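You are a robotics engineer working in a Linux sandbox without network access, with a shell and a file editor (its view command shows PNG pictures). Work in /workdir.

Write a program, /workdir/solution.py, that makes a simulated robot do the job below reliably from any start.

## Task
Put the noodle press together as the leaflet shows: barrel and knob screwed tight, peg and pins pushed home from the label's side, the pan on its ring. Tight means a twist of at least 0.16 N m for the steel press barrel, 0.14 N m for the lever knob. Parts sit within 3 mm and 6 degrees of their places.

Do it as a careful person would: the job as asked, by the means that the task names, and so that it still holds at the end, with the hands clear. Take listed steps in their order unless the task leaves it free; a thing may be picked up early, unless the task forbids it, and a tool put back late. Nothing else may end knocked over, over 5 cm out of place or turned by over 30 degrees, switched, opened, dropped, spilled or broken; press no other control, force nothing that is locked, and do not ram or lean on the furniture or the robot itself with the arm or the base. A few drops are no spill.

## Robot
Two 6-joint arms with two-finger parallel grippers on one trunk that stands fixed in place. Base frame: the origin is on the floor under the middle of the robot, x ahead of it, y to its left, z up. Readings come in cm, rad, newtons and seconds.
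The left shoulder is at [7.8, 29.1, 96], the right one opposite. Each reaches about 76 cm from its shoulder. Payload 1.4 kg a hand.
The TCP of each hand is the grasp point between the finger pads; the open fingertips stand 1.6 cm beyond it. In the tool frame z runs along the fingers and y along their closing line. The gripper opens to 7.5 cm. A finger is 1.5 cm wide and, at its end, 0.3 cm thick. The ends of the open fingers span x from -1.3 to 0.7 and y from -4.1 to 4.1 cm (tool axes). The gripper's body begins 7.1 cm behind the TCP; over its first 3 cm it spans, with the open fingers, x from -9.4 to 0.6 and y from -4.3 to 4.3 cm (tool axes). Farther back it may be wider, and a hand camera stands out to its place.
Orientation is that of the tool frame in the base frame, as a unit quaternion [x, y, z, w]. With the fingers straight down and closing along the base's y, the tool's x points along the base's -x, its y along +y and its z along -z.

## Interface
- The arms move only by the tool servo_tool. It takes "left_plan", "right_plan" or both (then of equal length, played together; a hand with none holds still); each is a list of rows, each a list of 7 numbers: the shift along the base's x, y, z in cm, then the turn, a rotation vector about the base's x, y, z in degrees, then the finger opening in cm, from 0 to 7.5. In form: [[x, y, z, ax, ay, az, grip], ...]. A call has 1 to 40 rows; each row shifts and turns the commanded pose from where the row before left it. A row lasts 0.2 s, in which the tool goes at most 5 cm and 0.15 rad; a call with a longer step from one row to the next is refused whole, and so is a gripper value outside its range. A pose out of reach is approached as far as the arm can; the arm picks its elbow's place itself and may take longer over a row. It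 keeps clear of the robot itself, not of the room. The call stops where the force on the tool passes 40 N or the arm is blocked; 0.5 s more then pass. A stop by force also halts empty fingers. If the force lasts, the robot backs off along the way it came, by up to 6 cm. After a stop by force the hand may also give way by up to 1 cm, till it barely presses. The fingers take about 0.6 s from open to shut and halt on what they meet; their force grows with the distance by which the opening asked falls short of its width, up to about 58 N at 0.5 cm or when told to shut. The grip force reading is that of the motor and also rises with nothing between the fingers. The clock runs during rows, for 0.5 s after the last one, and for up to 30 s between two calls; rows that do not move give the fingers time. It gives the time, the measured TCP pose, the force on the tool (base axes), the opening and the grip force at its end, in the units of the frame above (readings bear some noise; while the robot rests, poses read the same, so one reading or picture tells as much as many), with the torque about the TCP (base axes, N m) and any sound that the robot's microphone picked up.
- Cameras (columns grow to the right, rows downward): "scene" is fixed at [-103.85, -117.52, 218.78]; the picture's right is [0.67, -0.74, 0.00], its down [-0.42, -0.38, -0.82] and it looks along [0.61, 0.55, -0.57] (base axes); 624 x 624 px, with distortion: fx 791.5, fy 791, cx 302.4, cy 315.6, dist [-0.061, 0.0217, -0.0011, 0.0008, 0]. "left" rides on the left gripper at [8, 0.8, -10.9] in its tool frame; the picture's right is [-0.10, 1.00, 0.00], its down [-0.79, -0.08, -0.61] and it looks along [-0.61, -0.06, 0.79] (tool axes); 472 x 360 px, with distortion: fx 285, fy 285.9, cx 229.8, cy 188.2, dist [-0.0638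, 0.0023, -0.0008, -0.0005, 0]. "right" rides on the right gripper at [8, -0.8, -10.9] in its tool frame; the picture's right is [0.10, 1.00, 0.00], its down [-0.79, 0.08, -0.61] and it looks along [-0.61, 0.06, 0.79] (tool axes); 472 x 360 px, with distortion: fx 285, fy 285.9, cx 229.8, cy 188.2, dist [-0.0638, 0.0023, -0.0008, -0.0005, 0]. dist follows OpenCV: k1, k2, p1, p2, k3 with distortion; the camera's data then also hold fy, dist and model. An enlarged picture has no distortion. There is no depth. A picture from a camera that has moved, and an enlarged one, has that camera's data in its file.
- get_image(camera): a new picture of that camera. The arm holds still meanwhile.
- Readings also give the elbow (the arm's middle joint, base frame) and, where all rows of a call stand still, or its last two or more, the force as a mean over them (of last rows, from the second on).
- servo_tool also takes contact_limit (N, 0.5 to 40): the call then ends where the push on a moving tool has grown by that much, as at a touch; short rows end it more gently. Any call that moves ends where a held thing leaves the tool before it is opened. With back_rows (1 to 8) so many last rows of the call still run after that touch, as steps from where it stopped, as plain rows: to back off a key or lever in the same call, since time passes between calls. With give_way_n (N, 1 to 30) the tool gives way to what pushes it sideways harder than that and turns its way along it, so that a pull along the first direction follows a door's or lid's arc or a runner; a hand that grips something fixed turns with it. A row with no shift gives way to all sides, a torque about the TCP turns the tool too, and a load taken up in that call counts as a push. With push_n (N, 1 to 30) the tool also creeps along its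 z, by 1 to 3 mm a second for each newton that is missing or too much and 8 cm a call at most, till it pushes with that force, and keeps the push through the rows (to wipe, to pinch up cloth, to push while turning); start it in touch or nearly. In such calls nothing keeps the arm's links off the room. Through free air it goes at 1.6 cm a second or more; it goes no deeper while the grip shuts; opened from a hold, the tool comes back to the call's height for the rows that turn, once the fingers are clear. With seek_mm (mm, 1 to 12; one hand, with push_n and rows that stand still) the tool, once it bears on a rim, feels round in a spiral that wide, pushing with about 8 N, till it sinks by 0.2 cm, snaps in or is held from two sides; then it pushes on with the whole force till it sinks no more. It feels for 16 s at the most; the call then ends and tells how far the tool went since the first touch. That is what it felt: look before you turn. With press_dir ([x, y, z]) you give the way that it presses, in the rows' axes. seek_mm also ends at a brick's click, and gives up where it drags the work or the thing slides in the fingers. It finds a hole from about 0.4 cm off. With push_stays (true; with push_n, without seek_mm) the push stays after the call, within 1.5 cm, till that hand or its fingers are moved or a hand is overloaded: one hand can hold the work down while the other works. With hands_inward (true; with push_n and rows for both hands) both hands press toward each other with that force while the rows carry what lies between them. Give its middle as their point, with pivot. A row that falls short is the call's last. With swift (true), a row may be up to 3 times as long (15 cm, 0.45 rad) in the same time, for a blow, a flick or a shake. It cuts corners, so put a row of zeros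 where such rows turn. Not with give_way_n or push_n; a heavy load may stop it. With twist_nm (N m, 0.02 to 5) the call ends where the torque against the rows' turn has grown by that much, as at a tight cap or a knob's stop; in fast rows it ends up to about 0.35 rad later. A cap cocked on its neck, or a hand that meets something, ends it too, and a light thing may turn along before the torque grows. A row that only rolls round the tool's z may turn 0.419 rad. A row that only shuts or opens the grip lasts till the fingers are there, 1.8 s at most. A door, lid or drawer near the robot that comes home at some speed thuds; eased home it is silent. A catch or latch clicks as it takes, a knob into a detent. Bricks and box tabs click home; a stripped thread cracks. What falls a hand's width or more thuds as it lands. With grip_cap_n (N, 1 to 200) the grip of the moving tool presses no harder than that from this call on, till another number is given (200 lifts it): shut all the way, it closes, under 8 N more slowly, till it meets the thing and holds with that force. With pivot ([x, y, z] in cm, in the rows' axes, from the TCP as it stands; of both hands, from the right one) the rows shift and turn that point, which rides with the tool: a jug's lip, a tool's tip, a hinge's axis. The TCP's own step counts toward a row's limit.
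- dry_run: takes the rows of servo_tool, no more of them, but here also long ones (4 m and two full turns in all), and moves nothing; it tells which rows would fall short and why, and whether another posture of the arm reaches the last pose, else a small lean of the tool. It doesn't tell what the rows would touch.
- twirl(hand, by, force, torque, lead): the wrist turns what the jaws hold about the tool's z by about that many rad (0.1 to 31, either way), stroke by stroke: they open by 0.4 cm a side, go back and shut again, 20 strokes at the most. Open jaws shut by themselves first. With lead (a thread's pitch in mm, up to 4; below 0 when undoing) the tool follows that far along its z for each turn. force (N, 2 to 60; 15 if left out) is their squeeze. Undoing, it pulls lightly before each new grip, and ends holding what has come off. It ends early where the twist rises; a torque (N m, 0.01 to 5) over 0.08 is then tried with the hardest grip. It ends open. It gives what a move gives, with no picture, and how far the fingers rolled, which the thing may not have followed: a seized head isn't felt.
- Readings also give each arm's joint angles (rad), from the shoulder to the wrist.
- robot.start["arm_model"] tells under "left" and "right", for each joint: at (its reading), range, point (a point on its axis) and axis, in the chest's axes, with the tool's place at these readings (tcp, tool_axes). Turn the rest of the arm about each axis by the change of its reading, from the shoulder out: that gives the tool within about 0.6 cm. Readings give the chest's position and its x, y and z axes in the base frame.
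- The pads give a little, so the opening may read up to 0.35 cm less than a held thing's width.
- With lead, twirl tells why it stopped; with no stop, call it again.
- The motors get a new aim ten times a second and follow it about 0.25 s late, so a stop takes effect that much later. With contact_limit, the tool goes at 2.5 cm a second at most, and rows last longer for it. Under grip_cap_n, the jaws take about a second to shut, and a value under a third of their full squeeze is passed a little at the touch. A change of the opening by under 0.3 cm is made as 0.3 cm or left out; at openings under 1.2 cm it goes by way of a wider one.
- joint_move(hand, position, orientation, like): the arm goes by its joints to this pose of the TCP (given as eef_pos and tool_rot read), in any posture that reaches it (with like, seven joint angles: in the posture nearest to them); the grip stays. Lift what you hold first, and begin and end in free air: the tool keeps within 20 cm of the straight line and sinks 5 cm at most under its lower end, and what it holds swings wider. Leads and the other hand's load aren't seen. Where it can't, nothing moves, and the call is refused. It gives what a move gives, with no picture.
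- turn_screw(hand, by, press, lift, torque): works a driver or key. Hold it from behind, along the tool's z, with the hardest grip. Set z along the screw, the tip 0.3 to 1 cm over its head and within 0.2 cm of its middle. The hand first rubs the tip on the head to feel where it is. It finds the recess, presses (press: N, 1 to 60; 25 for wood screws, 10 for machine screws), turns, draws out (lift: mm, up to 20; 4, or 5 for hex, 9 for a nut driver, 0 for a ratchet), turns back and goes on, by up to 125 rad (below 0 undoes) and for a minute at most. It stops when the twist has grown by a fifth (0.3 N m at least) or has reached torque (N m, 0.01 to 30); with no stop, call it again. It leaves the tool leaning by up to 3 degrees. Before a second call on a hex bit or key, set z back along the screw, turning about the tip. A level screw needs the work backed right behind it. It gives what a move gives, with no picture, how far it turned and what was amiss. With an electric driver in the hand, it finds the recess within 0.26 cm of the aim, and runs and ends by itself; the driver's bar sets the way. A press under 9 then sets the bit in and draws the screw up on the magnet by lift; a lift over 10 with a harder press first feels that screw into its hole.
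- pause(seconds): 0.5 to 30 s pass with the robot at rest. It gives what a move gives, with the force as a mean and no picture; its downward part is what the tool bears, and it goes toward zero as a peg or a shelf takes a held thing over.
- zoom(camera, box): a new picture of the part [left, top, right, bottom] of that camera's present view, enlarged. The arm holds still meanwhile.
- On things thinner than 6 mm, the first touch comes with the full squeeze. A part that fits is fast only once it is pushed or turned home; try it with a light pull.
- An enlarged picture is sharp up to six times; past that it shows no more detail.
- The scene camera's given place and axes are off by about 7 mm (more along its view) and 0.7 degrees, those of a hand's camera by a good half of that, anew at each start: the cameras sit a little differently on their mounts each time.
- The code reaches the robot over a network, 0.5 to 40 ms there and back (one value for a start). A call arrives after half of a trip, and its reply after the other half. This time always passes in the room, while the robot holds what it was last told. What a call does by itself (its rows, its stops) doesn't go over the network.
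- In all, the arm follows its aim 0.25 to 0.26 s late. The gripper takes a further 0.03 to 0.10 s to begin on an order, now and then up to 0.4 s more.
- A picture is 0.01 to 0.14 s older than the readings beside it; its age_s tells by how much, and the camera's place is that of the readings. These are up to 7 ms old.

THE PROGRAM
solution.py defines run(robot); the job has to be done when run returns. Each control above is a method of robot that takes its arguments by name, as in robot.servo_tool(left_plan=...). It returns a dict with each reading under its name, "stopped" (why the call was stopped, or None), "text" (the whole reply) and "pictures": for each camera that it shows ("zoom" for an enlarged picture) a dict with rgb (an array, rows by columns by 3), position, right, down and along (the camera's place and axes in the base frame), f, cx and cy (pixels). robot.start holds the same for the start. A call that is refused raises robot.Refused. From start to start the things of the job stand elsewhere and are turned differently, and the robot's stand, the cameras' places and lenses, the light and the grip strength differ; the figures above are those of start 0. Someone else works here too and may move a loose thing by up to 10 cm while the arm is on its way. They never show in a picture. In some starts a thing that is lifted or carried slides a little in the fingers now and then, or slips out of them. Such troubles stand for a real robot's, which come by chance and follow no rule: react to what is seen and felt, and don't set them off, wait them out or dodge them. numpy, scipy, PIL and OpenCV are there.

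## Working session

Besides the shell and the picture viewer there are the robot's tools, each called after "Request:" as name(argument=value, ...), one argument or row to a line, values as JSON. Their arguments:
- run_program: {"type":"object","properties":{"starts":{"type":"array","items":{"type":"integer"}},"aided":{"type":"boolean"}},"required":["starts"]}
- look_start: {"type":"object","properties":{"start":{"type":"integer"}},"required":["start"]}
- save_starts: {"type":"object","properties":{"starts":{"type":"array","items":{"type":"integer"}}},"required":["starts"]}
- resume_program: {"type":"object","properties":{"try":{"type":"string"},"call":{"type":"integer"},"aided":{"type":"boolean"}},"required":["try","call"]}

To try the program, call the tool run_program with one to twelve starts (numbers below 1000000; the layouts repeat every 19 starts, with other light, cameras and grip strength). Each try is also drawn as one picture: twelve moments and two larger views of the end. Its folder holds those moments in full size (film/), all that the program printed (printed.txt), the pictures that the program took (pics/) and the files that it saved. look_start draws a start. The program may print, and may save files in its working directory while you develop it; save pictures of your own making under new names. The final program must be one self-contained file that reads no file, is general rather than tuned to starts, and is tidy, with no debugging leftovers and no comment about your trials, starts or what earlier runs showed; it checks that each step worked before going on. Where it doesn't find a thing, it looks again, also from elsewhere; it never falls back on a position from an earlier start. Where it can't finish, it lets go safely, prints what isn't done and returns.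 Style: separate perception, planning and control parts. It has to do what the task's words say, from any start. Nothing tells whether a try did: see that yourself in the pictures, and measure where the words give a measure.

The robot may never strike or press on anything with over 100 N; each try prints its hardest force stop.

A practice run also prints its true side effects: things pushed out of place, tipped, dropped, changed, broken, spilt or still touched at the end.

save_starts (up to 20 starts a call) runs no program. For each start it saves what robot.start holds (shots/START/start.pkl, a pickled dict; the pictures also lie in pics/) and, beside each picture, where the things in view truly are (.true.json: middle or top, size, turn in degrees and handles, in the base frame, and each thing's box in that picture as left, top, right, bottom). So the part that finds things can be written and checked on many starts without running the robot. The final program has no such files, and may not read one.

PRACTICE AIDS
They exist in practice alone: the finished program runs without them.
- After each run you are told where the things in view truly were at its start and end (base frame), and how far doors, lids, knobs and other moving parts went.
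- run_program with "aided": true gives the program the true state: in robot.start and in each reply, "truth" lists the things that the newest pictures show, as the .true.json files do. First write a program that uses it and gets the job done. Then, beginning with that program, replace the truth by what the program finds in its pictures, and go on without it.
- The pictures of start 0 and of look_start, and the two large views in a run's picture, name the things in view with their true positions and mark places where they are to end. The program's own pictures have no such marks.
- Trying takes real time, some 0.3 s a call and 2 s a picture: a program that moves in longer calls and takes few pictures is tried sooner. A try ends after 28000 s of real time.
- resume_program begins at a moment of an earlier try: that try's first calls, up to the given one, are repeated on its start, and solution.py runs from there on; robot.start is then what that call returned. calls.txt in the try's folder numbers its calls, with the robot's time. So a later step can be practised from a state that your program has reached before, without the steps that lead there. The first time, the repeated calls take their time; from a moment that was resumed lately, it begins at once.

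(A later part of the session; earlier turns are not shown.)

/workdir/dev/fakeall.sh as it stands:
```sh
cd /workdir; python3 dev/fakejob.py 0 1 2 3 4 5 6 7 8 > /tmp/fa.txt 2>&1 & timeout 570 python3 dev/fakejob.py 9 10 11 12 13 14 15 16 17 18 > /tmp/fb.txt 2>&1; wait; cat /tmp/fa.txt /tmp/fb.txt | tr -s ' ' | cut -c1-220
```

```bash
cd /workdir && sed -n '1,19p;302,455p' src/e_plan.py; sed -n '/def shadowed/,$p' src/e_plan.py
```

```text
# ======================================================================================
# Planning 1: clearance and paths
# ======================================================================================

TRUNK = (Shape().box(-12, 17, -46, 46, 76, 86, edges=False).box(-8, 5, -6, 6, 60, 150, edges=False)
         .box(0, 12.5, 24, 36, 85, 97, edges=False).box(0, 12.5, -36, -24, 85, 97, edges=False)
         .box(-9, 12, -13, 13, 142, 162, edges=False))
FINE, FREE = 0.1, 2.0
ROOM = 0.07


class Stuck(Exception):
    """A step that did not work out."""


class Halted(Stuck):
    """A move that the robot ended early."""

# ======================================================================================
# Planning 3: views, transfers and the moving of the stand
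# ======================================================================================

WORK_POSE = np.array([41.0, 23.0, -157 * DEG])
PARKED = np.array([-0.95, 0.0, 1.65, 1.3, 1.57, 0.0])
PARKED_LADEN = np.array([-0.95, 0.0, 1.05, 1.3, 1.57, 0.0])


def parking(arm):
    return PARKED_LADEN if arm.held else PARKED


def is_parked(arm):
    return np.abs(arm.joints() - parking(arm)).max() < 0.1


def bench_ways(tools):
    """Tool poses of a pick from the bench: waiting, nearing, gripping, lifted."""
    return np.stack([backed(tools, 5.5), backed(tools, 2.5), tools, moved(tools, 3.5 * Z)], -3)


def basis(first, hint):
    first = first / norm(first)[:, None]
    second = np.cross(first, hint)
    second /= norm(second)[:, None]
    return np.stack([first, second, np.cross(first, second)], -1)


def footprint_gaps(places, points):
    """Distances from points to the stand's base for rows of (x, y, yaw)."""
    d = points[None, :, :2] - places[:, None, :2]
    c, s = np.cos(places[:, 2:]), np.sin(places[:, 2:])
    local = np.stack([d[..., 0] * c + d[..., 1] * s, d[..., 1] * c - d[..., 0] * s], -1)
    return norm(np.maximum(np.abs(local) - (15, 7.5), 0))


def place_of(pose):
    return np.r_[pose[:2, 3], yaw_of(pose)]


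def bench_poses(places):
    poses = np.tile(np.eye(4), (len(places), 1, 1))
    c, s = np.cos(places[:, 2]), np.sin(places[:, 2])
    poses[:, 0, 0], poses[:, 0, 1], poses[:, 1, 0], poses[:, 1, 1] = c, -s, s, c
    poses[:, :2, 3], poses[:, 2, 3] = places[:, :2], BENCH
    return poses


def sliding_wrenches(poses, points):
    """The forces (N), and torques (N m) about the given points, that slide the stand through its poses."""
    feet = np.array([apply(pose, at_height(oblong(-15, 15, -7.5, 7.5), 0)) for pose in poses])
    forces = 1.0 * unit(np.gradient(feet, axis=0) * (1, 1, 0) + 1e-9)
    return np.hstack([forces.sum(1), np.cross(feet - points[:, None], forces).sum(1) * (0, 0, 0.01)])


class Transfer:
    """Which arm takes a part and how; spot is set where it only goes to another place on the bench."""

    def __init__(self, body, arm, grasp, width, cost, spot=None):
        self.body, self.arm, self.grasp, self.width, self.cost, self.spot = body, arm, grasp, width, cost, spot


class Planner:
    def __init__(self, room, arms):
        self.room, self.arms = room, arms
        self.random = np.random.default_rng(0)
        self.known_grasps = {}
        self.unrest = 0.0

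    def partner(self, arm):
        return self.arms[HANDS[1 - HANDS.index(arm.hand)]]

    def space(self, arm, width, but=(), other=None, load=False, unseen=True):
        """The other arm is taken to be at the given joint angles; if there are none, parked."""
        partner = self.partner(arm)
        riding = hand_balls(partner.width)
        if partner.held:
            skin = apply(partner.held.local(), partner.held.shape.skin)
            riding = np.vstack([riding, np.c_[skin, np.full(len(skin), 0.5)]])
        centres, radii = partner.calibration.balls(np.reshape(PARKED if other is None else other, (-1, 6)), riding)
        balls = centres.reshape(-1, 3), np.tile(radii, len(centres))
        carried = apply(arm.held.local(), arm.held.shape.skin) if load and arm.held else None
        unknown = self.room.unknown() if unseen else []
        return Space(arm, self.room.solids(but) + [(TRUNK, np.eye(4), 0.0)] + unknown, balls, width, carried)

    def path(self, arm, goal):
        """A path with as wide a berth as can be had; a load gets more, as it may slide in the fingers."""
        space = self.space(arm, max(arm.width, arm.grip), other=self.partner(arm).joints(), load=True)
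        for margin in (3.5, FREE) if arm.held else (FREE,):
            with contextlib.suppress(Stuck):
                return find_path(space, arm.joints(), goal, margin, tries=120)
        return find_path(space, arm.joints(), goal, 1.2 - 0.15 * min(self.unrest, 4), arm.trail)

    def can_shut(self, arm, width):
        """Whether the fingers meet nothing as they close to some width."""
        gaps = [self.space(arm, w, unseen=False).gaps(arm.joints()) for w in np.linspace(arm.width, width, 5)]
        return min(gaps) > min(gaps[0] - 0.05, 0.8)

    def view(self, arm, points, distances=(15, 30), shun=(), but=(), other=None, lowest=12, roam=False):
        """Joint angles from which the arm's camera sees the points, across the shunned directions."""
        n, target = 8000, points.mean(0)
        rise, side = self.random.uniform(lowest, 80, n) * DEG, self.random.uniform(0, 2 * np.pi, n)
        out = np.c_[np.cos(rise) * np.cos(side), np.cos(rise) * np.sin(side), np.sin(rise)]
        distance = self.random.uniform(*distances, n)
        bearing = self.random.uniform((-0.25, -0.36, 1), (0.25, -0.2, 1), (n, 3))
        cameras = np.tile(np.eye(4), (n, 1, 1))
        cameras[:, :3, :3] = basis(-out, self.random.normal(size=(n, 3))) @ np.swapaxes(basis(bearing, X), 1, 2)
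        cameras[:, :3, 3] = target + distance[:, None] * out
        space = self.space(arm, arm.width, other=other)
        q = space.joints(cameras @ inv(arm.camera))
        costs = distance / 30 + 0.25 * np.abs(q - arm.joints()).max(1) + sum(1.5 * (out @ u) ** 2 for u in shun)
        if roam:
            costs -= 0.6 * np.minimum(np.abs(q - arm.joints())[:, 3:], 1.3).sum(1)
        order = np.flatnonzero(space.room(q) > 0.1)
        solids = [(b.shape, b.pose()) for b in self.room.bodies if b not in but and not isinstance(b.carrier, Arm)]
        partner = self.partner(arm)
        screens = [partner.calibration.balls(at, hand_balls(partner.width)) for at in ([PARKED] if other is None else other[:2])]
        for point in points:
            eyes = cameras[order, :3, 3] + 1.2 * self.random.normal(size=(3, len(order), 3))
            costs[order] += 6 / len(points) * hidden_from(point, eyes.reshape(-1, 3), solids, screens).reshape(3, -1).mean(0)
        order = order[np.argsort(costs[order])]
        for batch in np.array_split(order, len(order) // 100 + 1):
            free = batch[space.gaps(q[batch]) > FREE + 0.4]
            if len(free):
                return q[free[0]]
        raise Stuck("no view for the %s camera" % arm.hand)

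    def survey(self, arm, points, count):
        """Joint angles of views that together show points on the bench from several sides."""
        space = self.space(arm, 0)
        q = self.random.uniform((-0.7, -0.6, 0.6, -1.3, 0.6, -1.7), (1.2, 1.0, 2.3, 1.4, 2.5, 1.7), (40000, 6))
        cameras = arm.calibration.forward(q) @ arm.camera
        q = q[(cameras[:, 2, 2] < -0.6) & (cameras[:, 2, 3] > BENCH + 24) & (cameras[:, 2, 3] < BENCH + 52)][:2500]
        q = q[(space.room(q) > 0.05) & (space.gaps(q) > FREE + 0.4)][:700]
        cameras = arm.calibration.forward(q) @ arm.camera
        rays = points - cameras[:, None, :3, 3]
        ranges = norm(rays)
        rays /= ranges[..., None]
        u, v, w = np.moveaxis(rays @ cameras[:, :3, :3], -1, 0)
        worth = (np.abs(u) < 0.74 * w) & (v > -0.58 * w) & (v < 0.3 * w) & (np.abs(u) > 0.7 * (v + 0.16 * w))
        worth = worth * np.clip(45 / ranges, 0, 1) ** 2 * np.clip(-2.5 * rays[..., 2] - 0.9, 0, 1)
        chosen, novelty = [], np.ones(worth.shape)
        for _ in range(count):
            i = (worth * novelty).sum(1).argmax()
            novelty *= 1 - worth[i] * (0.45 + 0.55 * np.exp(-norm(rays - rays[i]) ** 2 / 0.15))
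            chosen.append(q[i])
        tour = [arm.joints()]
        while chosen:
            tour.append(chosen.pop(int(norm(np.array(chosen) - tour[-1]).argmin())))
        return tour[1:]

    def grasps(self, kind, pose, bold=False):
    def shadowed(self):
        """The parts that can be taken now but will be out of reach behind the press."""
        found = []
        for body in self.room.loose():
            future = self.future([s for s in STEPS if s.kind == body.kind][-1])
            grasps = self.grasps(body.kind, body.pose())
            now, later = (sum(np.isfinite(p.pick_costs(arm, body, grasps)).sum() for arm in self.arms.values())
                          for p in (self, future))
            found += [body] * bool(now and later < min(now, 2))
        return found

    def strokes(self, places, first_only=False):
        """Split a route of the stand into stretches, each within reach of one grasp."""
        grasps = self.grasps("stand", np.eye(4))
        balls = hand_balls(6.0)
        usable = [i for i, grasp in enumerate(grasps.poses) if grasp[2, 2] < -0.6 and all(
            (b.shape.distance(apply(inv(b.local()) @ grasp, balls[:, :3])) > balls[:, 3] + 1).all()
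            for b in self.room.seated.values())]
        tools = bench_poses(places)[:, None] @ grasps.poses[usable]
        options = []
        for arm in self.arms.values():
            space = self.space(arm, 0)
            q = space.joints(tools)
            fits = space.room(q) > 0.13
            ends = fits & (space.room(space.joints(backed(tools, 5.5))) > ROOM)
            options += [(arm, i, fits[:, k], ends[:, k]) for k, i in enumerate(usable) if ends[:, k].any()]
        strokes, at = [], 0
        while at < len(places) - 1:
            reach = []
            for arm, i, fits, ends in options:
                run = np.flatnonzero(np.cumprod(fits[at:]) * ends[at:] * ends[at])
                run = run[run <= 7] if grasps.widths[i] > 3 else run
                if len(run) and run[-1] > 0:
                    reach.append((run[-1] - 6 * grasps.costs[i], at + run[-1], arm, i))
            for _, end, arm, i in sorted(reach, key=lambda r: -r[0]):
                way = bench_poses(places[at:end + 1]) @ grasps.poses[i]
                way = np.concatenate([backed(way[:1], 5.5), way, backed(way[-1:], 5.5)])
                press = [self.room.stand, *self.room.seated.values()]
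                space = self.space(arm, opening(grasps.widths[i]), press + self.room.loose() * (not first_only))
                if space.gaps(space.joints(way)).min() > 0.8:
                    strokes.append((Transfer(self.room.stand, arm, grasps.poses[i], grasps.widths[i], 0), places[at:end + 1]))
                    break
            else:
                return None
            at = len(places) if first_only else end
        return strokes

    def stand_route(self):
        """The cheapest route of the stand to its working pose, and the parts that lie in its way."""
        start = place_of(self.room.stand.pose())
        fixed = np.vstack([np.zeros((0, 2))] + [apply(b.pose(), b.shape.skin)[:, :2]
                                                for b in self.room.bodies if b.kind in FIXTURES])
        edge = cKDTree(self.room.off_bench)
        fixed = fixed[norm(fixed - (46, 22)) < 38]
        fixed = fixed[np.unique(np.round(fixed / 1.5), axis=0, return_index=True)[1]]
        parts = {b: apply(b.pose(), b.shape.skin[::3]) for b in self.room.loose()}
        berth = min(2.0, footprint_gaps(start[None], fixed).min(initial=9) - 0.3)
        swing = wrap(WORK_POSE[2] - start[2])
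        routes = []
        for _ in range(400):
            end = np.r_[WORK_POSE[:2], start[2] + (swing if self.random.random() < 0.8 else swing - np.sign(swing) * 2 * np.pi)]
            shares = np.sort(self.random.uniform(-0.3, 1.3, (2, 3)).clip(0, 1), 0)
            aside = np.r_[self.random.normal(size=2) * self.random.uniform(0, 7), 0]
            corners = np.vstack([start, start + shares * (end - start) + aside, end])
            lengths = norm(np.diff(corners, axis=0) * (1, 1, 15))
            places = np.vstack([start] + [np.linspace(a, b, 2 + int(n / 1.5))[1:]
                                          for a, b, n in zip(corners, corners[1:], lengths)])
            if footprint_gaps(places, fixed).min(initial=9) > berth and edge.query(places[:, :2])[0].min() > 10:
                gaps = {b: footprint_gaps(places, points).min(1) for b, points in parts.items()}
                blocking = [b for b, g in gaps.items() if g.min() < min(2.5 + (b.kind == "upright"), g[0] - 0.2)]
                routes.append((len(blocking) + lengths.sum() / 25, places, blocking))
        best = None
        for cost, places, blocking in sorted(routes, key=lambda r: r[0])[:40]:
            if best is None or cost + 0.7 < best[0]:
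                strokes = self.strokes(places)
                if strokes and (best is None or cost + 0.7 * len(strokes) < best[0]):
                    best = cost + 0.7 * len(strokes), places, blocking
        if best is None:
            raise Stuck("no route for the stand")
        return best[1:]
```

```bash
cd /workdir && bash dev/fakeall.sh 2>&1 | cut -c1-40 | head -22; rm -rf /tmp/src_053; cp -r src /tmp/src_053; python3 dev/final.py && cp solution.py /tmp/final_053.py; grep -n "print(\|open(\|#" solution.py | cut -c1-170
```

```text
0 OK 23s calls 467 sim 909 upri leve peg
1 OK 24s calls 433 sim 882 leve | | | | 
2 OK 29s calls 486 sim 964 die upri leve
3 OK 24s calls 445 sim 888 die upri leve
4 OK 21s calls 425 sim 869 die | barr | 
5 OK 22s calls 395 sim 818 leve | | | | 
6 OK 23s calls 426 sim 849 die leve pin?
7 OK 22s calls 407 sim 832 leve | | | | 
8 OK 24s calls 430 sim 883 leve peg | | 
9 OK 20s calls 424 sim 854 knob upri | b
10 OK 25s calls 447 sim 879 upri leve? b
11 OK 25s calls 459 sim 909 die leve | b
12 OK 22s calls 406 sim 815 plun leve pe
13 OK 19s calls 382 sim 772 leve! peg | 
14 OK 21s calls 440 sim 898 upri upri le
15 OK 20s calls 402 sim 828 die | | | | 
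16 OK 21s calls 435 sim 868 leve pin | |
17 OK 25s calls 450 sim 912 die leve | |
18 OK 21s calls 410 sim 823 leve | | | |
/workdir/solution.py 3115 lines; longest 141
unused var accept mask
unused var accept mask
unused var votes total
unused var votes total
unused var candidates score
unused var candidates score
undefined set()
15:# ======================================================================================
16:# Geometry
17:# ======================================================================================
215:# ======================================================================================
216:# Part models. Standing things have their origin under their middle; the peg and the pins
217:# lie along their y axis, tip ahead. The stand's post is at -x and its label at -y.
218:# ======================================================================================
309:# ======================================================================================
310:# Kinematics
311:# ======================================================================================
439:# ======================================================================================
440:# Perception 1: fitting the models' edges to pictures
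441:# ======================================================================================
565:# Paints: the hue in degrees, its spread, and the least depth of colour.
875:# ======================================================================================
876:# Perception 2: finding things anywhere on the bench by their colour and outline
877:# ======================================================================================
883:# The directions in a part that can point down when it lies still, the usual one first.
1116:# ======================================================================================
1117:# Perception 3: what is believed about the bench
1118:# ======================================================================================
1124:# The space that things may fill as long as their places are not known.
1209:# ======================================================================================
1210:# Planning 1: clearance and paths
1211:# ======================================================================================
1358:# ======================================================================================
1359:# Planning 2: grasps, and the ways of the parts into the press (in the stand's frame)
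1360:# ======================================================================================
1366:# Holds: the point between the pads, the closing line, the width there, how far the fingers
1367:# may reach below that point, and a cost.
1383:# Holds that only serve to move a part on the bench.
1503:# Where the other hand backs the press against a peg or pin: the face's y, the fingers' opening
1504:# and the turns of their closing line about the pin, from upright, in degrees.
1509:# ======================================================================================
1510:# Planning 3: views, transfers and the moving of the stand
1511:# ======================================================================================
1993:# ======================================================================================
1994:# Control
1995:# ======================================================================================
2261:# ======================================================================================
2262:# The job
2263:# ======================================================================================
2269:# Ever firmer stirs on a rim: the push and the sway (N), and how near to its line (cm) the tip has to be.
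2285:    # ---- moving about
2334:    # ---- looking
2443:    # ---- taking and putting down
2587:    # ---- moving the stand
2624:    # ---- putting a part into the press
3061:    # ---- the whole job
3110:        print("Gave up: %s." % trouble)
3114:    print("Not done: %s." % ", ".join(undone) if undone else "The noodle press is put together.")
```

Request:
run_program(
  starts=[165,166,167,168,169,170,171,172,173,174,175,176],
)

```text
start 165: the program ran to its end; ended at 2040 s after 1116 calls; force stops 0; side effects: none; picture: runs/053_start165/film.png
truly, at the start (base frame, cm): noodle press stand middle [44.8, 19.9, 83.9], turned 90.0 degrees; brass noodle die middle [42.4, 45.4, 75.2], turned 114.0 degrees; forked plunger middle [59.3, 55.3, 79.0], turned -69.0 degrees; press upright middle [40.6, 0.2, 82.5], turned -169.0 degrees; press upright middle [61.9, 5.5, 82.5], turned 159.0 degrees; head block middle [53.7, -10.9, 74.9], turned -100.0 degrees; press lever middle [60.3, 29.8, 75.3], turned 88.0 degrees; long wooden peg middle [31.8, 16.5, 74.6], turned -8.0 degrees; red-headed steel pin middle [53.7, -21.6, 74.6], turned -141.0 degrees; red-headed steel pin middle [32.3, -17.5, 74.6], turned -10.0 degrees; small noodle pan middle [45.3, 57.2, 76.0], turned 89.0 degrees; steel press barrel middle [30.9, 52.8, 76.5], turned -25.0 degrees; lever knob middle [28.3, 2.9, 75.7], turned -84.0 degrees; pin rest middle [34.5, -5.0, 75.0], turned -90.0 degrees; slotted block middle [52.0, -2.0, 75.3], turned -90.0 degrees
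truly, at the end (base frame, cm): noodle press stand middle [41.7, 23.5, 83.9], turned -157.0 degrees; brass noodle die middle [38.0, 22.0, 85.9], turned -98.0 degrees; forked plunger middle [38.0, 22.0, 90.0], turned 23.0 degrees; press upright middle [49.8, 28.8, 91.0], turned -157.0 degrees; head block middle [50.5, 27.2, 98.4], turned -158.0 degrees; press lever middle [38.6, 22.3, 93.8], turned -158.0 degrees; red-headed steel pin middle [38.1, 21.9, 93.8], turned -158.0 degrees; small noodle pan middle [36.5, 25.4, 77.6], turned -157.0 degrees; steel press barrel middle [38.0, 22.0, 89.0], turned 43.0 degrees; lever knob middle [27.1, 17.5, 95.8], turned 46.0 degrees
The noodle press is put together.

start 166: the program ran to its end; ended at 2390 s after 1358 calls; force stops 0; side effects: none; picture: runs/053_start166/film.png
truly, at the start (base frame, cm): noodle press stand middle [48.1, 32.6, 83.9], turned 0.0 degrees; brass noodle die middle [35.3, 65.5, 75.2], turned -70.0 degrees; forked plunger middle [46.0, 57.3, 79.0], turned 173.0 degrees; press upright middle [43.0, 14.5, 82.5], turned -179.0 degrees; press upright middle [51.6, 19.3, 82.5], turned 9.0 degrees; head block middle [61.0, 12.1, 74.9], turned 9.0 degrees; press lever middle [50.0, 48.2, 75.3], turned 16.0 degrees; long wooden peg middle [31.7, 10.8, 74.6], turned -85.0 degrees; red-headed steel pin middle [46.5, -7.2, 74.6], turned -69.0 degrees; red-headed steel pin middle [46.0, -15.0, 74.6], turned 38.0 degrees; small noodle pan middle [50.2, 74.4, 76.0], turned 110.0 degrees; steel press barrel middle [30.8, 46.1, 76.5], turned 177.0 degrees; lever knob middle [65.1, -9.6, 75.7], turned 42.0 degrees; pin rest middle [29.5, 0.0, 75.0], turned -90.0 degrees; slotted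 block middle [47.0, 3.0, 75.3], turned -90.0 degrees
truly, at the end (base frame, cm): noodle press stand middle [40.4, 22.8, 83.9], turned -159.0 degrees; brass noodle die middle [36.7, 21.4, 85.9], turned -159.0 degrees; press upright middle [49.9, 24.6, 91.0], turned -159.0 degrees; press upright middle [48.6, 27.9, 91.0], turned 21.0 degrees; head block middle [49.2, 26.2, 98.4], turned 22.0 degrees; press lever middle [37.3, 21.6, 93.8], turned -159.0 degrees; red-headed steel pin middle [48.9, 26.9, 93.8], turned -158.0 degrees; small noodle pan middle [35.4, 25.0, 77.6], turned -160.0 degrees; lever knob middle [25.6, 17.2, 95.8], turned 122.0 degrees
The noodle press is put together.

start 167: the program ran to its end; ended at 2059 s after 1115 calls; force stops 0; side effects: none; picture: runs/053_start167/film.png
truly, at the start (base frame, cm): noodle press stand middle [52.1, 24.1, 83.9], turned 91.0 degrees; brass noodle die middle [30.9, 12.7, 75.2], turned -130.0 degrees; forked plunger middle [22.5, 40.3, 79.0], turned 56.0 degrees; press upright middle [34.2, -25.3, 82.5], turned -36.0 degrees; press upright middle [33.1, 4.2, 82.5], turned -46.0 degrees; head block middle [58.2, -15.7, 74.9], turned -16.0 degrees; press lever middle [38.7, 52.4, 75.3], turned 49.0 degrees; long wooden peg middle [35.8, -14.6, 74.6], turned -174.0 degrees; red-headed steel pin middle [22.6, 6.1, 74.6], turned 18.0 degrees; red-headed steel pin middle [41.3, -24.6, 74.6], turned 110.0 degrees; small noodle pan middle [60.1, 56.2, 76.0], turned 153.0 degrees; steel press barrel middle [32.3, 33.7, 76.5], turned -48.0 degrees; lever knob middle [56.4, -6.3, 75.7], turned -96.0 degrees; pin rest middle [29.5, -10.0, 75.0], turned -90.0 degrees; slotted block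 middle [47.0, -7.0, 75.3], turned -90.0 degrees
truly, at the end (base frame, cm): noodle press stand middle [41.5, 23.0, 83.9], turned -153.0 degrees; brass noodle die middle [37.9, 21.2, 85.9], turned 87.0 degrees; press upright middle [49.1, 28.9, 91.0], turned 27.0 degrees; press upright middle [50.8, 25.7, 91.0], turned 27.0 degrees; head block middle [49.9, 27.3, 98.4], turned -153.0 degrees; press lever middle [38.5, 21.5, 93.8], turned -153.0 degrees; long wooden peg middle [49.6, 27.9, 84.0], turned -153.0 degrees; red-headed steel pin middle [49.6, 27.9, 93.8], turned -152.0 degrees; small noodle pan middle [36.3, 24.5, 77.6], turned -153.0 degrees; steel press barrel middle [37.9, 21.2, 89.0], turned -18.0 degrees
The noodle press is put together.

start 168: the program ran to its end; ended at 2036 s after 1162 calls; force stops 0; side effects: none; picture: runs/053_start168/film.png
truly, at the start (base frame, cm): noodle press stand middle [51.2, 23.5, 83.9], turned 40.0 degrees; brass noodle die middle [33.8, 50.8, 75.2], turned 117.0 degrees; forked plunger middle [27.9, 65.5, 79.0], turned -18.0 degrees; press upright middle [30.0, -20.6, 82.5], turned -173.0 degrees; press upright middle [48.9, -8.7, 82.5], turned -163.0 degrees; head block middle [49.6, -20.5, 74.9], turned -47.0 degrees; press lever middle [31.2, 24.8, 75.3], turned -92.0 degrees; long wooden peg middle [28.1, -8.2, 74.6], turned -176.0 degrees; red-headed steel pin middle [27.5, 18.6, 74.6], turned 1.0 degrees; red-headed steel pin middle [41.8, -14.4, 74.6], turned 13.0 degrees; small noodle pan middle [63.2, 60.3, 76.0], turned 48.0 degrees; steel press barrel middle [44.3, 44.6, 76.5], turned 78.0 degrees; lever knob middle [70.3, -6.9, 75.7], turned 176.0 degrees; pin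 rest middle [34.5, -5.0, 75.0], turned -90.0 degrees; slotted block middle [52.0, -2.0, 75.3], turned -90.0 degrees
truly, at the end (base frame, cm): noodle press stand middle [40.3, 22.5, 83.9], turned -153.0 degrees; brass noodle die middle [36.8, 20.7, 85.9], turned -33.0 degrees; forked plunger middle [36.8, 20.7, 90.0], turned 27.0 degrees; press upright middle [48.0, 28.3, 91.0], turned -153.0 degrees; press upright middle [49.6, 25.1, 91.0], turned -153.0 degrees; head block middle [48.9, 26.7, 98.4], turned 27.0 degrees; press lever middle [37.5, 21.0, 93.8], turned -154.0 degrees; long wooden peg middle [48.5, 27.4, 84.0], turned -153.0 degrees; red-headed steel pin middle [48.5, 27.3, 93.8], turned -153.0 degrees; red-headed steel pin middle [36.8, 20.5, 93.8], turned -153.0 degrees; small noodle pan middle [35.0, 24.1, 77.6], turned -153.0 degrees; steel press barrel middle [36.8, 20.7, 89.0], turned 90.0 degrees; lever knob middle [26.3, 15.5, 95.8], turned -7.0 degrees
The noodle press is put together.

start 169: the program ran to its end; ended at 2068 s after 1179 calls; force stops 0; side effects: none; picture: runs/053_start169/film.png
truly, at the start (base frame, cm): noodle press stand middle [51.9, 7.3, 83.9], turned -105.0 degrees; brass noodle die middle [29.3, 29.5, 75.2], turned -165.0 degrees; forked plunger middle [31.4, 36.9, 79.0], turned -175.0 degrees; press upright middle [28.5, -13.1, 82.5], turned 62.0 degrees; press upright middle [51.6, -31.0, 82.5], turned -9.0 degrees; head block middle [68.3, -23.8, 74.9], turned -154.0 degrees; press lever middle [32.8, 8.3, 75.3], turned -111.0 degrees; long wooden peg middle [27.2, -21.8, 74.6], turned -31.0 degrees; red-headed steel pin middle [65.7, -14.0, 74.6], turned -41.0 degrees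; red-headed steel pin middle [58.7, -34.0, 74.6], turned 132.0 degrees; small noodle pan middle [61.9, 44.1, 76.0], turned 33.0 degrees; steel press barrel middle [38.5, 40.5, 76.5], turned 74.0 degrees; lever knob middle [38.1, -37.5, 75.7], turned 179.0 degrees; pin rest middle [34.5, -20.0, 75.0], turned -90.0 degrees; slotted block middle [52.0, -17.0, 75.3], turned -90.0 degrees
truly, at the end (base frame, cm): noodle press stand middle [41.3, 23.0, 83.9], turned -158.0 degrees; brass noodle die middle [37.6, 21.5, 85.9], turned -158.0 degrees; forked plunger middle [37.6, 21.5, 90.0], turned -159.0 degrees; press upright middle [50.8, 24.8, 91.0], turned -158.0 degrees; press upright middle [49.5, 28.2, 91.0], turned 22.0 degrees; head block middle [50.1, 26.5, 98.4], turned -158.0 degrees; press lever middle [38.3, 21.7, 93.8], turned -158.0 degrees; long wooden peg middle [49.9, 27.2, 84.0], turned -158.0 degrees; red-headed steel pin middle [37.7, 21.4, 93.8], turned -158.0 degrees; red-headed steel pin middle [49.8, 27.2, 93.8], turned -157.0 degrees; small noodle pan middle [36.2, 24.9, 77.6], turned -158.0 degrees; steel press barrel middle [37.6, 21.5, 89.0], turned 178.0 degrees; lever knob middle [26.7, 17.1, 95.8], turned 37.0 degrees; pin rest middle [34.5, -20.0, 75.0], turned -90.0 degrees
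The noodle press is put together.

start 170: the program ran to its end; ended at 1938 s after 1090 calls; force stops 0; side effects: none; picture: runs/053_start170/film.png
truly, at the start (base frame, cm): noodle press stand middle [51.6, 12.3, 83.9], turned -13.0 degrees; brass noodle die middle [39.3, 37.1, 75.2], turned 67.0 degrees; forked plunger middle [28.7, 44.2, 79.0], turned -57.0 degrees; press upright middle [41.8, -13.8, 82.5], turned -167.0 degrees; press upright middle [51.2, -15.3, 82.5], turned -159.0 degrees; head block middle [73.2, -9.9, 74.9], turned -104.0 degrees; press lever middle [30.5, 22.1, 75.3], turned -80.0 degrees; long wooden peg middle [27.3, -19.0, 74.6], turned 151.0 degrees; red-headed steel pin middle [60.4, -21.7, 74.6], turned 112.0 degrees; red-headed steel pin middle [36.4, -26.9, 74.6], turned 112.0 degrees; small noodle pan middle [54.9, 54.5, 76.0], turned -114.0 degrees; steel press barrel middle [35.7, 47.9, 76.5], turned 6.0 degrees; lever knob middle [28.4, -5.4, 75.7], turned -80.0 degrees; pin rest middle [34.5, -10.0, 75.0], turned -90.0 degrees; slotted block middle [52.0, -7.0, 75.3], turned -90.0 degrees
truly, at the end (base frame, cm): noodle press stand middle [40.8, 22.5, 83.9], turned -157.0 degrees; brass noodle die middle [37.1, 20.9, 85.9], turned 83.0 degrees; press upright middle [50.2, 24.6, 91.0], turned -156.0 degrees; press upright middle [48.8, 27.9, 91.0], turned -156.0 degrees; head block middle [49.5, 26.3, 98.4], turned -156.0 degrees; press lever middle [37.7, 21.2, 93.8], turned -157.0 degrees; long wooden peg middle [49.2, 26.9, 84.0], turned -156.0 degrees; red-headed steel pin middle [49.2, 26.9, 93.8], turned -156.0 degrees; small noodle pan middle [35.7, 24.3, 77.6], turned -156.0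 degrees; steel press barrel middle [37.1, 20.9, 89.0], turned 73.0 degrees; lever knob middle [26.3, 16.2, 95.8], turned 139.0 degrees
The noodle press is put together.

start 171: the program ran to its end; ended at 2755 s after 1365 calls; force stops 0; side effects: none; picture: runs/053_start171/film.png
truly, at the start (base frame, cm): noodle press stand middle [52.9, 15.2, 83.9], turned -87.0 degrees; brass noodle die middle [61.3, 42.9, 75.2], turned -36.0 degrees; forked plunger middle [52.4, 40.0, 79.0], turned 163.0 degrees; press upright middle [55.1, -18.6, 82.5], turned 0.0 degrees; press upright middle [36.4, 24.6, 82.5], turned -130.0 degrees; head block middle [34.7, 3.2, 74.9], turned -87.0 degrees; press lever middle [28.0, 31.1, 75.3], turned 93.0 degrees; long wooden peg middle [29.9, 10.4, 74.6], turned -104.0 degrees; red-headed steel pin middle [30.4, -24.8, 74.6], turned -137.0 degrees; red-headed steel pin middle [56.5, -25.8, 74.6], turned 82.0 degrees; small noodle pan middle [44.7, 57.0, 76.0], turned -162.0 degrees; steel press barrel middle [38.3, 40.7, 76.5], turned 119.0 degrees; lever knob middle [63.6, -7.6, 75.7], turned -87.0 degrees; pin rest middle [34.5, -10.0, 75.0], turned -90.0 degrees; slotted block middle [52.0, -7.0, 75.3], turned -90.0 degrees
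truly, at the end (base frame, cm): noodle press stand middle [42.5, 22.8, 83.9], turned -157.0 degrees; brass noodle die middle [38.9, 21.3, 85.9], turned 22.0 degrees; forked plunger middle [38.9, 21.3, 90.0], turned -158.0 degrees; press upright middle [50.6, 28.2, 91.0], turned 23.0 degrees; press upright middle [52.0, 24.9, 91.0], turned -157.0 degrees; head block middle [51.3, 26.5, 98.4], turned 23.0 degrees; press lever middle [39.5, 21.6, 93.8], turned -157.0 degrees; long wooden peg middle [51.0, 27.2, 84.0], turned -157.0 degrees; red-headed steel pin middle [50.9, 27.3, 93.8], turned -156.0 degrees; red-headed steel pin middle [38.9, 21.1, 93.8], turned -157.0 degrees; small noodle pan middle [37.3, 24.8, 77.6], turned -158.0 degrees; steel press barrel middle [38.9, 21.3, 89.0], turned -68.0 degrees; lever knob middle [28.0, 16.7, 95.8], turned -17.0 degrees
The noodle press is put together.

start 172: the program ran to its end; ended at 2163 s after 1242 calls; force stops 1, the hardest at 40 N; side effects: none; picture: runs/053_start172/film.png
truly, at the start (base frame, cm): noodle press stand middle [54.1, 26.9, 83.9], turned 94.0 degrees; brass noodle die middle [31.6, 51.6, 75.2], turned -62.0 degrees; forked plunger middle [60.4, 7.5, 79.0], turned 64.0 degrees; press upright middle [31.9, -4.3, 82.5], turned -28.0 degrees; press upright middle [65.6, -12.3, 82.5], turned -102.0 degrees; head block middle [67.7, 1.0, 74.9], turned -164.0 degrees; press lever middle [34.5, 22.0, 75.3], turned -109.0 degrees; long wooden peg middle [44.8, 1.9, 74.6], turned 5.0 degrees; red-headed steel pin middle [55.4, -13.0, 74.6], turned -114.0 degrees; red-headed steel pin middle [49.3, -20.5, 74.6], turned -123.0 degrees; small noodle pan middle [59.0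, 62.0, 76.0], turned 5.0 degrees; steel press barrel middle [44.6, 49.3, 76.5], turned -71.0 degrees; lever knob middle [40.3, -18.2, 75.7], turned -148.0 degrees; pin rest middle [39.5, -5.0, 75.0], turned -90.0 degrees; slotted block middle [57.0, -2.0, 75.3], turned -90.0 degrees
truly, at the end (base frame, cm): noodle press stand middle [40.9, 22.4, 83.9], turned -156.0 degrees; brass noodle die middle [37.2, 20.7, 85.9], turned 145.0 degrees; forked plunger middle [37.2, 20.7, 90.0], turned 25.0 degrees; press upright middle [50.3, 24.6, 91.0], turned 24.0 degrees; press upright middle [48.8, 27.9, 91.0], turned -156.0 degrees; head block middle [49.5, 26.3, 98.4], turned -156.0 degrees; press lever middle [37.9, 21.0, 93.8], turned -155.0 degrees; long wooden peg middle [49.2, 26.9, 84.0], turned -150.0 degrees; red-headed steel pin middle [37.3, 20.6, 93.8], turned -156.0 degrees; red-headed steel pin middle [49.2, 27.0, 93.8], turned 25.0 degrees; small noodle pan middle [35.7, 24.2, 77.6], turned -155.0 degrees; steel press barrel middle [37.2, 20.7, 89.0], turned 71.0 degrees; lever knob middle [26.5, 15.8, 95.8], turned -108.0 degrees
The noodle press is put together.

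start 173: the program ran to its end; ended at 2109 s after 1164 calls; force stops 0; side effects: none; picture: runs/053_start173/film.png
truly, at the start (base frame, cm): noodle press stand middle [55.0, 10.3, 83.9], turned 77.0 degrees; brass noodle die middle [32.2, 25.0, 75.2], turned 68.0 degrees; forked plunger middle [30.9, 52.9, 79.0], turned 44.0 degrees; press upright middle [32.6, 5.9, 82.5], turned -73.0 degrees; press upright middle [46.2, -36.0, 82.5], turned 36.0 degrees; head block middle [61.0, -27.3, 74.9], turned -173.0 degrees; press lever middle [25.9, 15.4, 75.3], turned -88.0 degrees; long wooden peg middle [41.1, -16.1, 74.6], turned -170.0 degrees; red-headed steel pin middle [32.6, -17.0, 75.6], turned -72.0 degrees; red-headed steel pin middle [50.1, -24.4, 74.6], turned -1.0 degrees; small noodle pan middle [51.7, 45.6, 76.0], turned -160.0 degrees; steel press barrel middle [33.2, 42.6, 76.5], turned -13.0 degrees; lever knob middle [61.9, -13.1, 75.7], turned 88.0 degrees; pin rest middle [33.1, -16.8, 75.0], turned -72.0 degrees
truly, at the end (base frame, cm): noodle press stand middle [40.6, 22.6, 83.9], turned -157.0 degrees; brass noodle die middle [36.9, 21.0, 85.9], turned -97.0 degrees; forked plunger middle [36.9, 21.0, 90.0], turned 23.0 degrees; press upright middle [50.0, 24.7, 91.0], turned 23.0 degrees; press upright middle [48.6, 28.0, 91.0], turned 23.0 degrees; head block middle [49.3, 26.3, 98.4], turned -157.0 degrees; press lever middle [37.6, 21.3, 93.8], turned -157.0 degrees; long wooden peg middle [49.1, 27.0, 84.0], turned -157.0 degrees; red-headed steel pin middle [37.0, 20.9, 93.8], turned -157.0 degrees; red-headed steel pin middle [49.1, 27.0, 93.8], turned -157.0 degrees; small noodle pan middle [35.4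, 24.5, 77.6], turned -157.0 degrees; steel press barrel middle [36.9, 21.0, 89.0], turned 129.0 degrees
The noodle press is put together.

start 174: the program ran to its end; ended at 2155 s after 1176 calls; force stops 0; side effects: none; picture: runs/053_start174/film.png
truly, at the start (base frame, cm): noodle press stand middle [55.5, 28.0, 83.9], turned -90.0 degrees; brass noodle die middle [36.5, 18.5, 75.2], turned -77.0 degrees; forked plunger middle [68.1, 19.8, 79.0], turned 118.0 degrees; press upright middle [69.3, 3.5, 82.5], turned -97.0 degrees; press upright middle [31.9, 8.1, 82.5], turned 28.0 degrees; head block middle [54.7, -10.1, 74.9], turned -9.0 degrees; press lever middle [43.8, 26.5, 75.3], turned -84.0 degrees; long wooden peg middle [46.8, -6.8, 74.6], turned 14.0 degrees; red-headed steel pin middle [39.0, 0.0, 75.6], turned -90.0 degrees; red-headed steel pin middle [32.6, -10.9, 74.6], turned -98.0 degrees; small noodle pan middle [48.6, 65.1, 76.0], turned 111.0 degrees; steel press barrel middle [38.1, 50.5, 76.5], turned 31.0 degrees; lever knob middle [40.3, -13.6, 75.7], turned -7.0 degrees; pin rest middle [39.5, 0.0, 75.0], turned -90.0 degrees; slotted block middle [57.0, 3.0, 75.3], turned -90.0 degrees
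truly, at the end (base frame, cm): noodle press stand middle [41.5, 22.9, 83.9], turned -157.0 degrees; brass noodle die middle [37.8, 21.4, 85.9], turned -97.0 degrees; forked plunger middle [37.8, 21.4, 90.0], turned -157.0 degrees; press upright middle [49.5, 28.4, 91.0], turned -156.0 degrees; press upright middle [50.9, 25.0, 91.0], turned 23.0 degrees; head block middle [50.2, 26.7, 98.4], turned -157.0 degrees; press lever middle [38.5, 21.6, 93.8], turned -157.0 degrees; long wooden peg middle [49.9, 27.4, 84.0], turned -156.0 degrees; red-headed steel pin middle [37.9, 21.3, 93.8], turned -158.0 degrees; red-headed steel pin middle [49.8, 27.5, 93.8], turned -156.0 degrees; small noodle pan middle [36.3, 24.9, 77.6], turned -157.0 degrees; steel press barrel middle [37.8, 21.4, 89.0], turned 33.0 degrees; lever knob middle [27.0, 16.8, 95.8], turned -91.0 degrees
The noodle press is put together.

start 175: the program ran to its end; ended at 4727 s after 2070 calls; force stops 0; side effects: none; picture: runs/053_start175/film.png
truly, at the start (base frame, cm): noodle press stand middle [49.9, 6.5, 83.9], turned 117.0 degrees; brass noodle die middle [47.2, 28.9, 75.2], turned -36.0 degrees; forked plunger middle [25.8, 5.2, 79.0], turned -130.0 degrees; press upright middle [55.0, -24.9, 82.5], turned 10.0 degrees; press upright middle [67.6, -25.1, 82.5], turned 175.0 degrees; head block middle [52.3, -33.3, 74.9], turned -176.0 degrees; press lever middle [32.6, 46.9, 75.3], turned 112.0 degrees; long wooden peg middle [35.9, -16.0, 75.6], turned -96.0 degrees; red-headed steel pin middle [34.8, -38.3, 74.6], turned -176.0 degrees; red-headed steel pin middle [43.8, -16.3, 74.6], turned -180.0 degrees; small noodle pan middle [56.5, 48.5, 76.0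], turned -84.0 degrees; steel press barrel middle [63.4, 32.7, 76.5], turned 82.0 degrees; lever knob middle [70.3, -30.6, 75.7], turned 148.0 degrees; pin rest middle [34.5, -20.9, 75.0], turned -96.0 degrees
truly, at the end (base frame, cm): noodle press stand middle [40.4, 23.1, 83.9], turned -157.0 degrees; brass noodle die middle [36.7, 21.5, 85.9], turned -98.0 degrees; forked plunger middle [36.7, 21.5, 90.0], turned 23.0 degrees; press upright middle [48.4, 28.4, 91.0], turned 23.0 degrees; press upright middle [49.8, 25.2, 91.0], turned -157.0 degrees; head block middle [49.0, 0.5, 74.9], turned -105.0 degrees; press lever middle [37.3, 21.8, 93.8], turned -157.0 degrees; long wooden peg middle [48.8, 27.4, 84.0], turned -157.0 degrees; red-headed steel pin middle [48.8, 27.3, 93.8], turned -157.0 degrees; red-headed steel pin middle [45.7, -16.1, 74.6], turned -27.0 degrees; small noodle pan middle [56.5, 48.5, 76.0], turned -84.0 degrees; steel press barrel middle [36.7, 21.5, 89.0], turned 1.0 degrees; lever knob middle [70.3, -30.6, 75.7], turned 148.0 degrees; pin rest middle [34.6, -21.0, 75.0], turned -96.0 degrees
Gave up: can't find the pin.
Not done: fork pin, head block, knob, pan.

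start 176: the program ran to its end; ended at 2011 s after 1157 calls; force stops 0; side effects: none; picture: runs/053_start176/film.png
truly, at the start (base frame, cm): noodle press stand middle [58.1, 21.0, 83.9], turned 87.0 degrees; brass noodle die middle [32.1, 48.2, 75.2], turned 176.0 degrees; forked plunger middle [68.6, 52.8, 79.0], turned -170.0 degrees; press upright middle [48.6, 2.3, 82.5], turned 148.0 degrees; press upright middle [44.9, 10.2, 82.5], turned -44.0 degrees; head block middle [75.1, -16.1, 74.9], turned -87.0 degrees; press lever middle [36.7, 17.8, 75.3], turned -97.0 degrees; long wooden peg middle [29.6, -6.3, 74.6], turned 47.0 degrees; red-headed steel pin middle [46.3, -18.7, 74.6], turned 14.0 degrees; red-headed steel pin middle [53.6, -29.9, 74.6], turned -36.0 degrees; small noodle pan middle [49.4, 53.7, 76.0], turned -57.0 degrees; steel press barrel middle [32.6, 55.8, 76.5], turned 177.0 degrees; lever knob middle [38.5, -29.4, 75.7], turned -91.0 degrees; pin rest middle [39.5, -10.0, 75.0], turned -90.0 degrees; slotted block middle [57.0, -7.0, 75.3], turned -90.0 degrees
truly, at the end (base frame, cm): noodle press stand middle [41.4, 22.0, 83.9], turned -156.0 degrees; brass noodle die middle [37.7, 20.4, 85.9], turned -96.0 degrees; forked plunger middle [37.7, 20.4, 90.0], turned -156.0 degrees; press upright middle [50.8, 24.3, 91.0], turned -156.0 degrees; press upright middle [49.3, 27.5, 91.0], turned 24.0 degrees; head block middle [50.1, 25.8, 98.4], turned -156.0 degrees; press lever middle [38.4, 20.7, 93.8], turned -156.0 degrees; long wooden peg middle [49.8, 26.6, 84.0], turned -156.0 degrees; red-headed steel pin middle [49.8, 26.5, 93.8], turned -155.0 degrees; red-headed steel pin middle [37.7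, 20.3, 93.8], turned -155.0 degrees; small noodle pan middle [36.2, 23.8, 77.6], turned -156.0 degrees; steel press barrel middle [37.7, 20.4, 89.0], turned 156.0 degrees; lever knob middle [27.0, 15.7, 95.8], turned -148.0 degrees
The noodle press is put together.
```

```bash
cd /workdir; ls runs | tail -14; ls runs/053_start175 | head; ls runs/053_start175/pics | wc -l; cat runs/053_start175/printed.txt | tail
```

```text
052_start163
052_start164
053_start165
053_start166
053_start167
053_start168
053_start169
053_start170
053_start171
053_start172
053_start173
053_start174
053_start175
053_start176
calls.txt
film
film.png
pics
printed.txt
solution.py
1432
Gave up: can't find the pin.
Not done: fork pin, head block, knob, pan.
```

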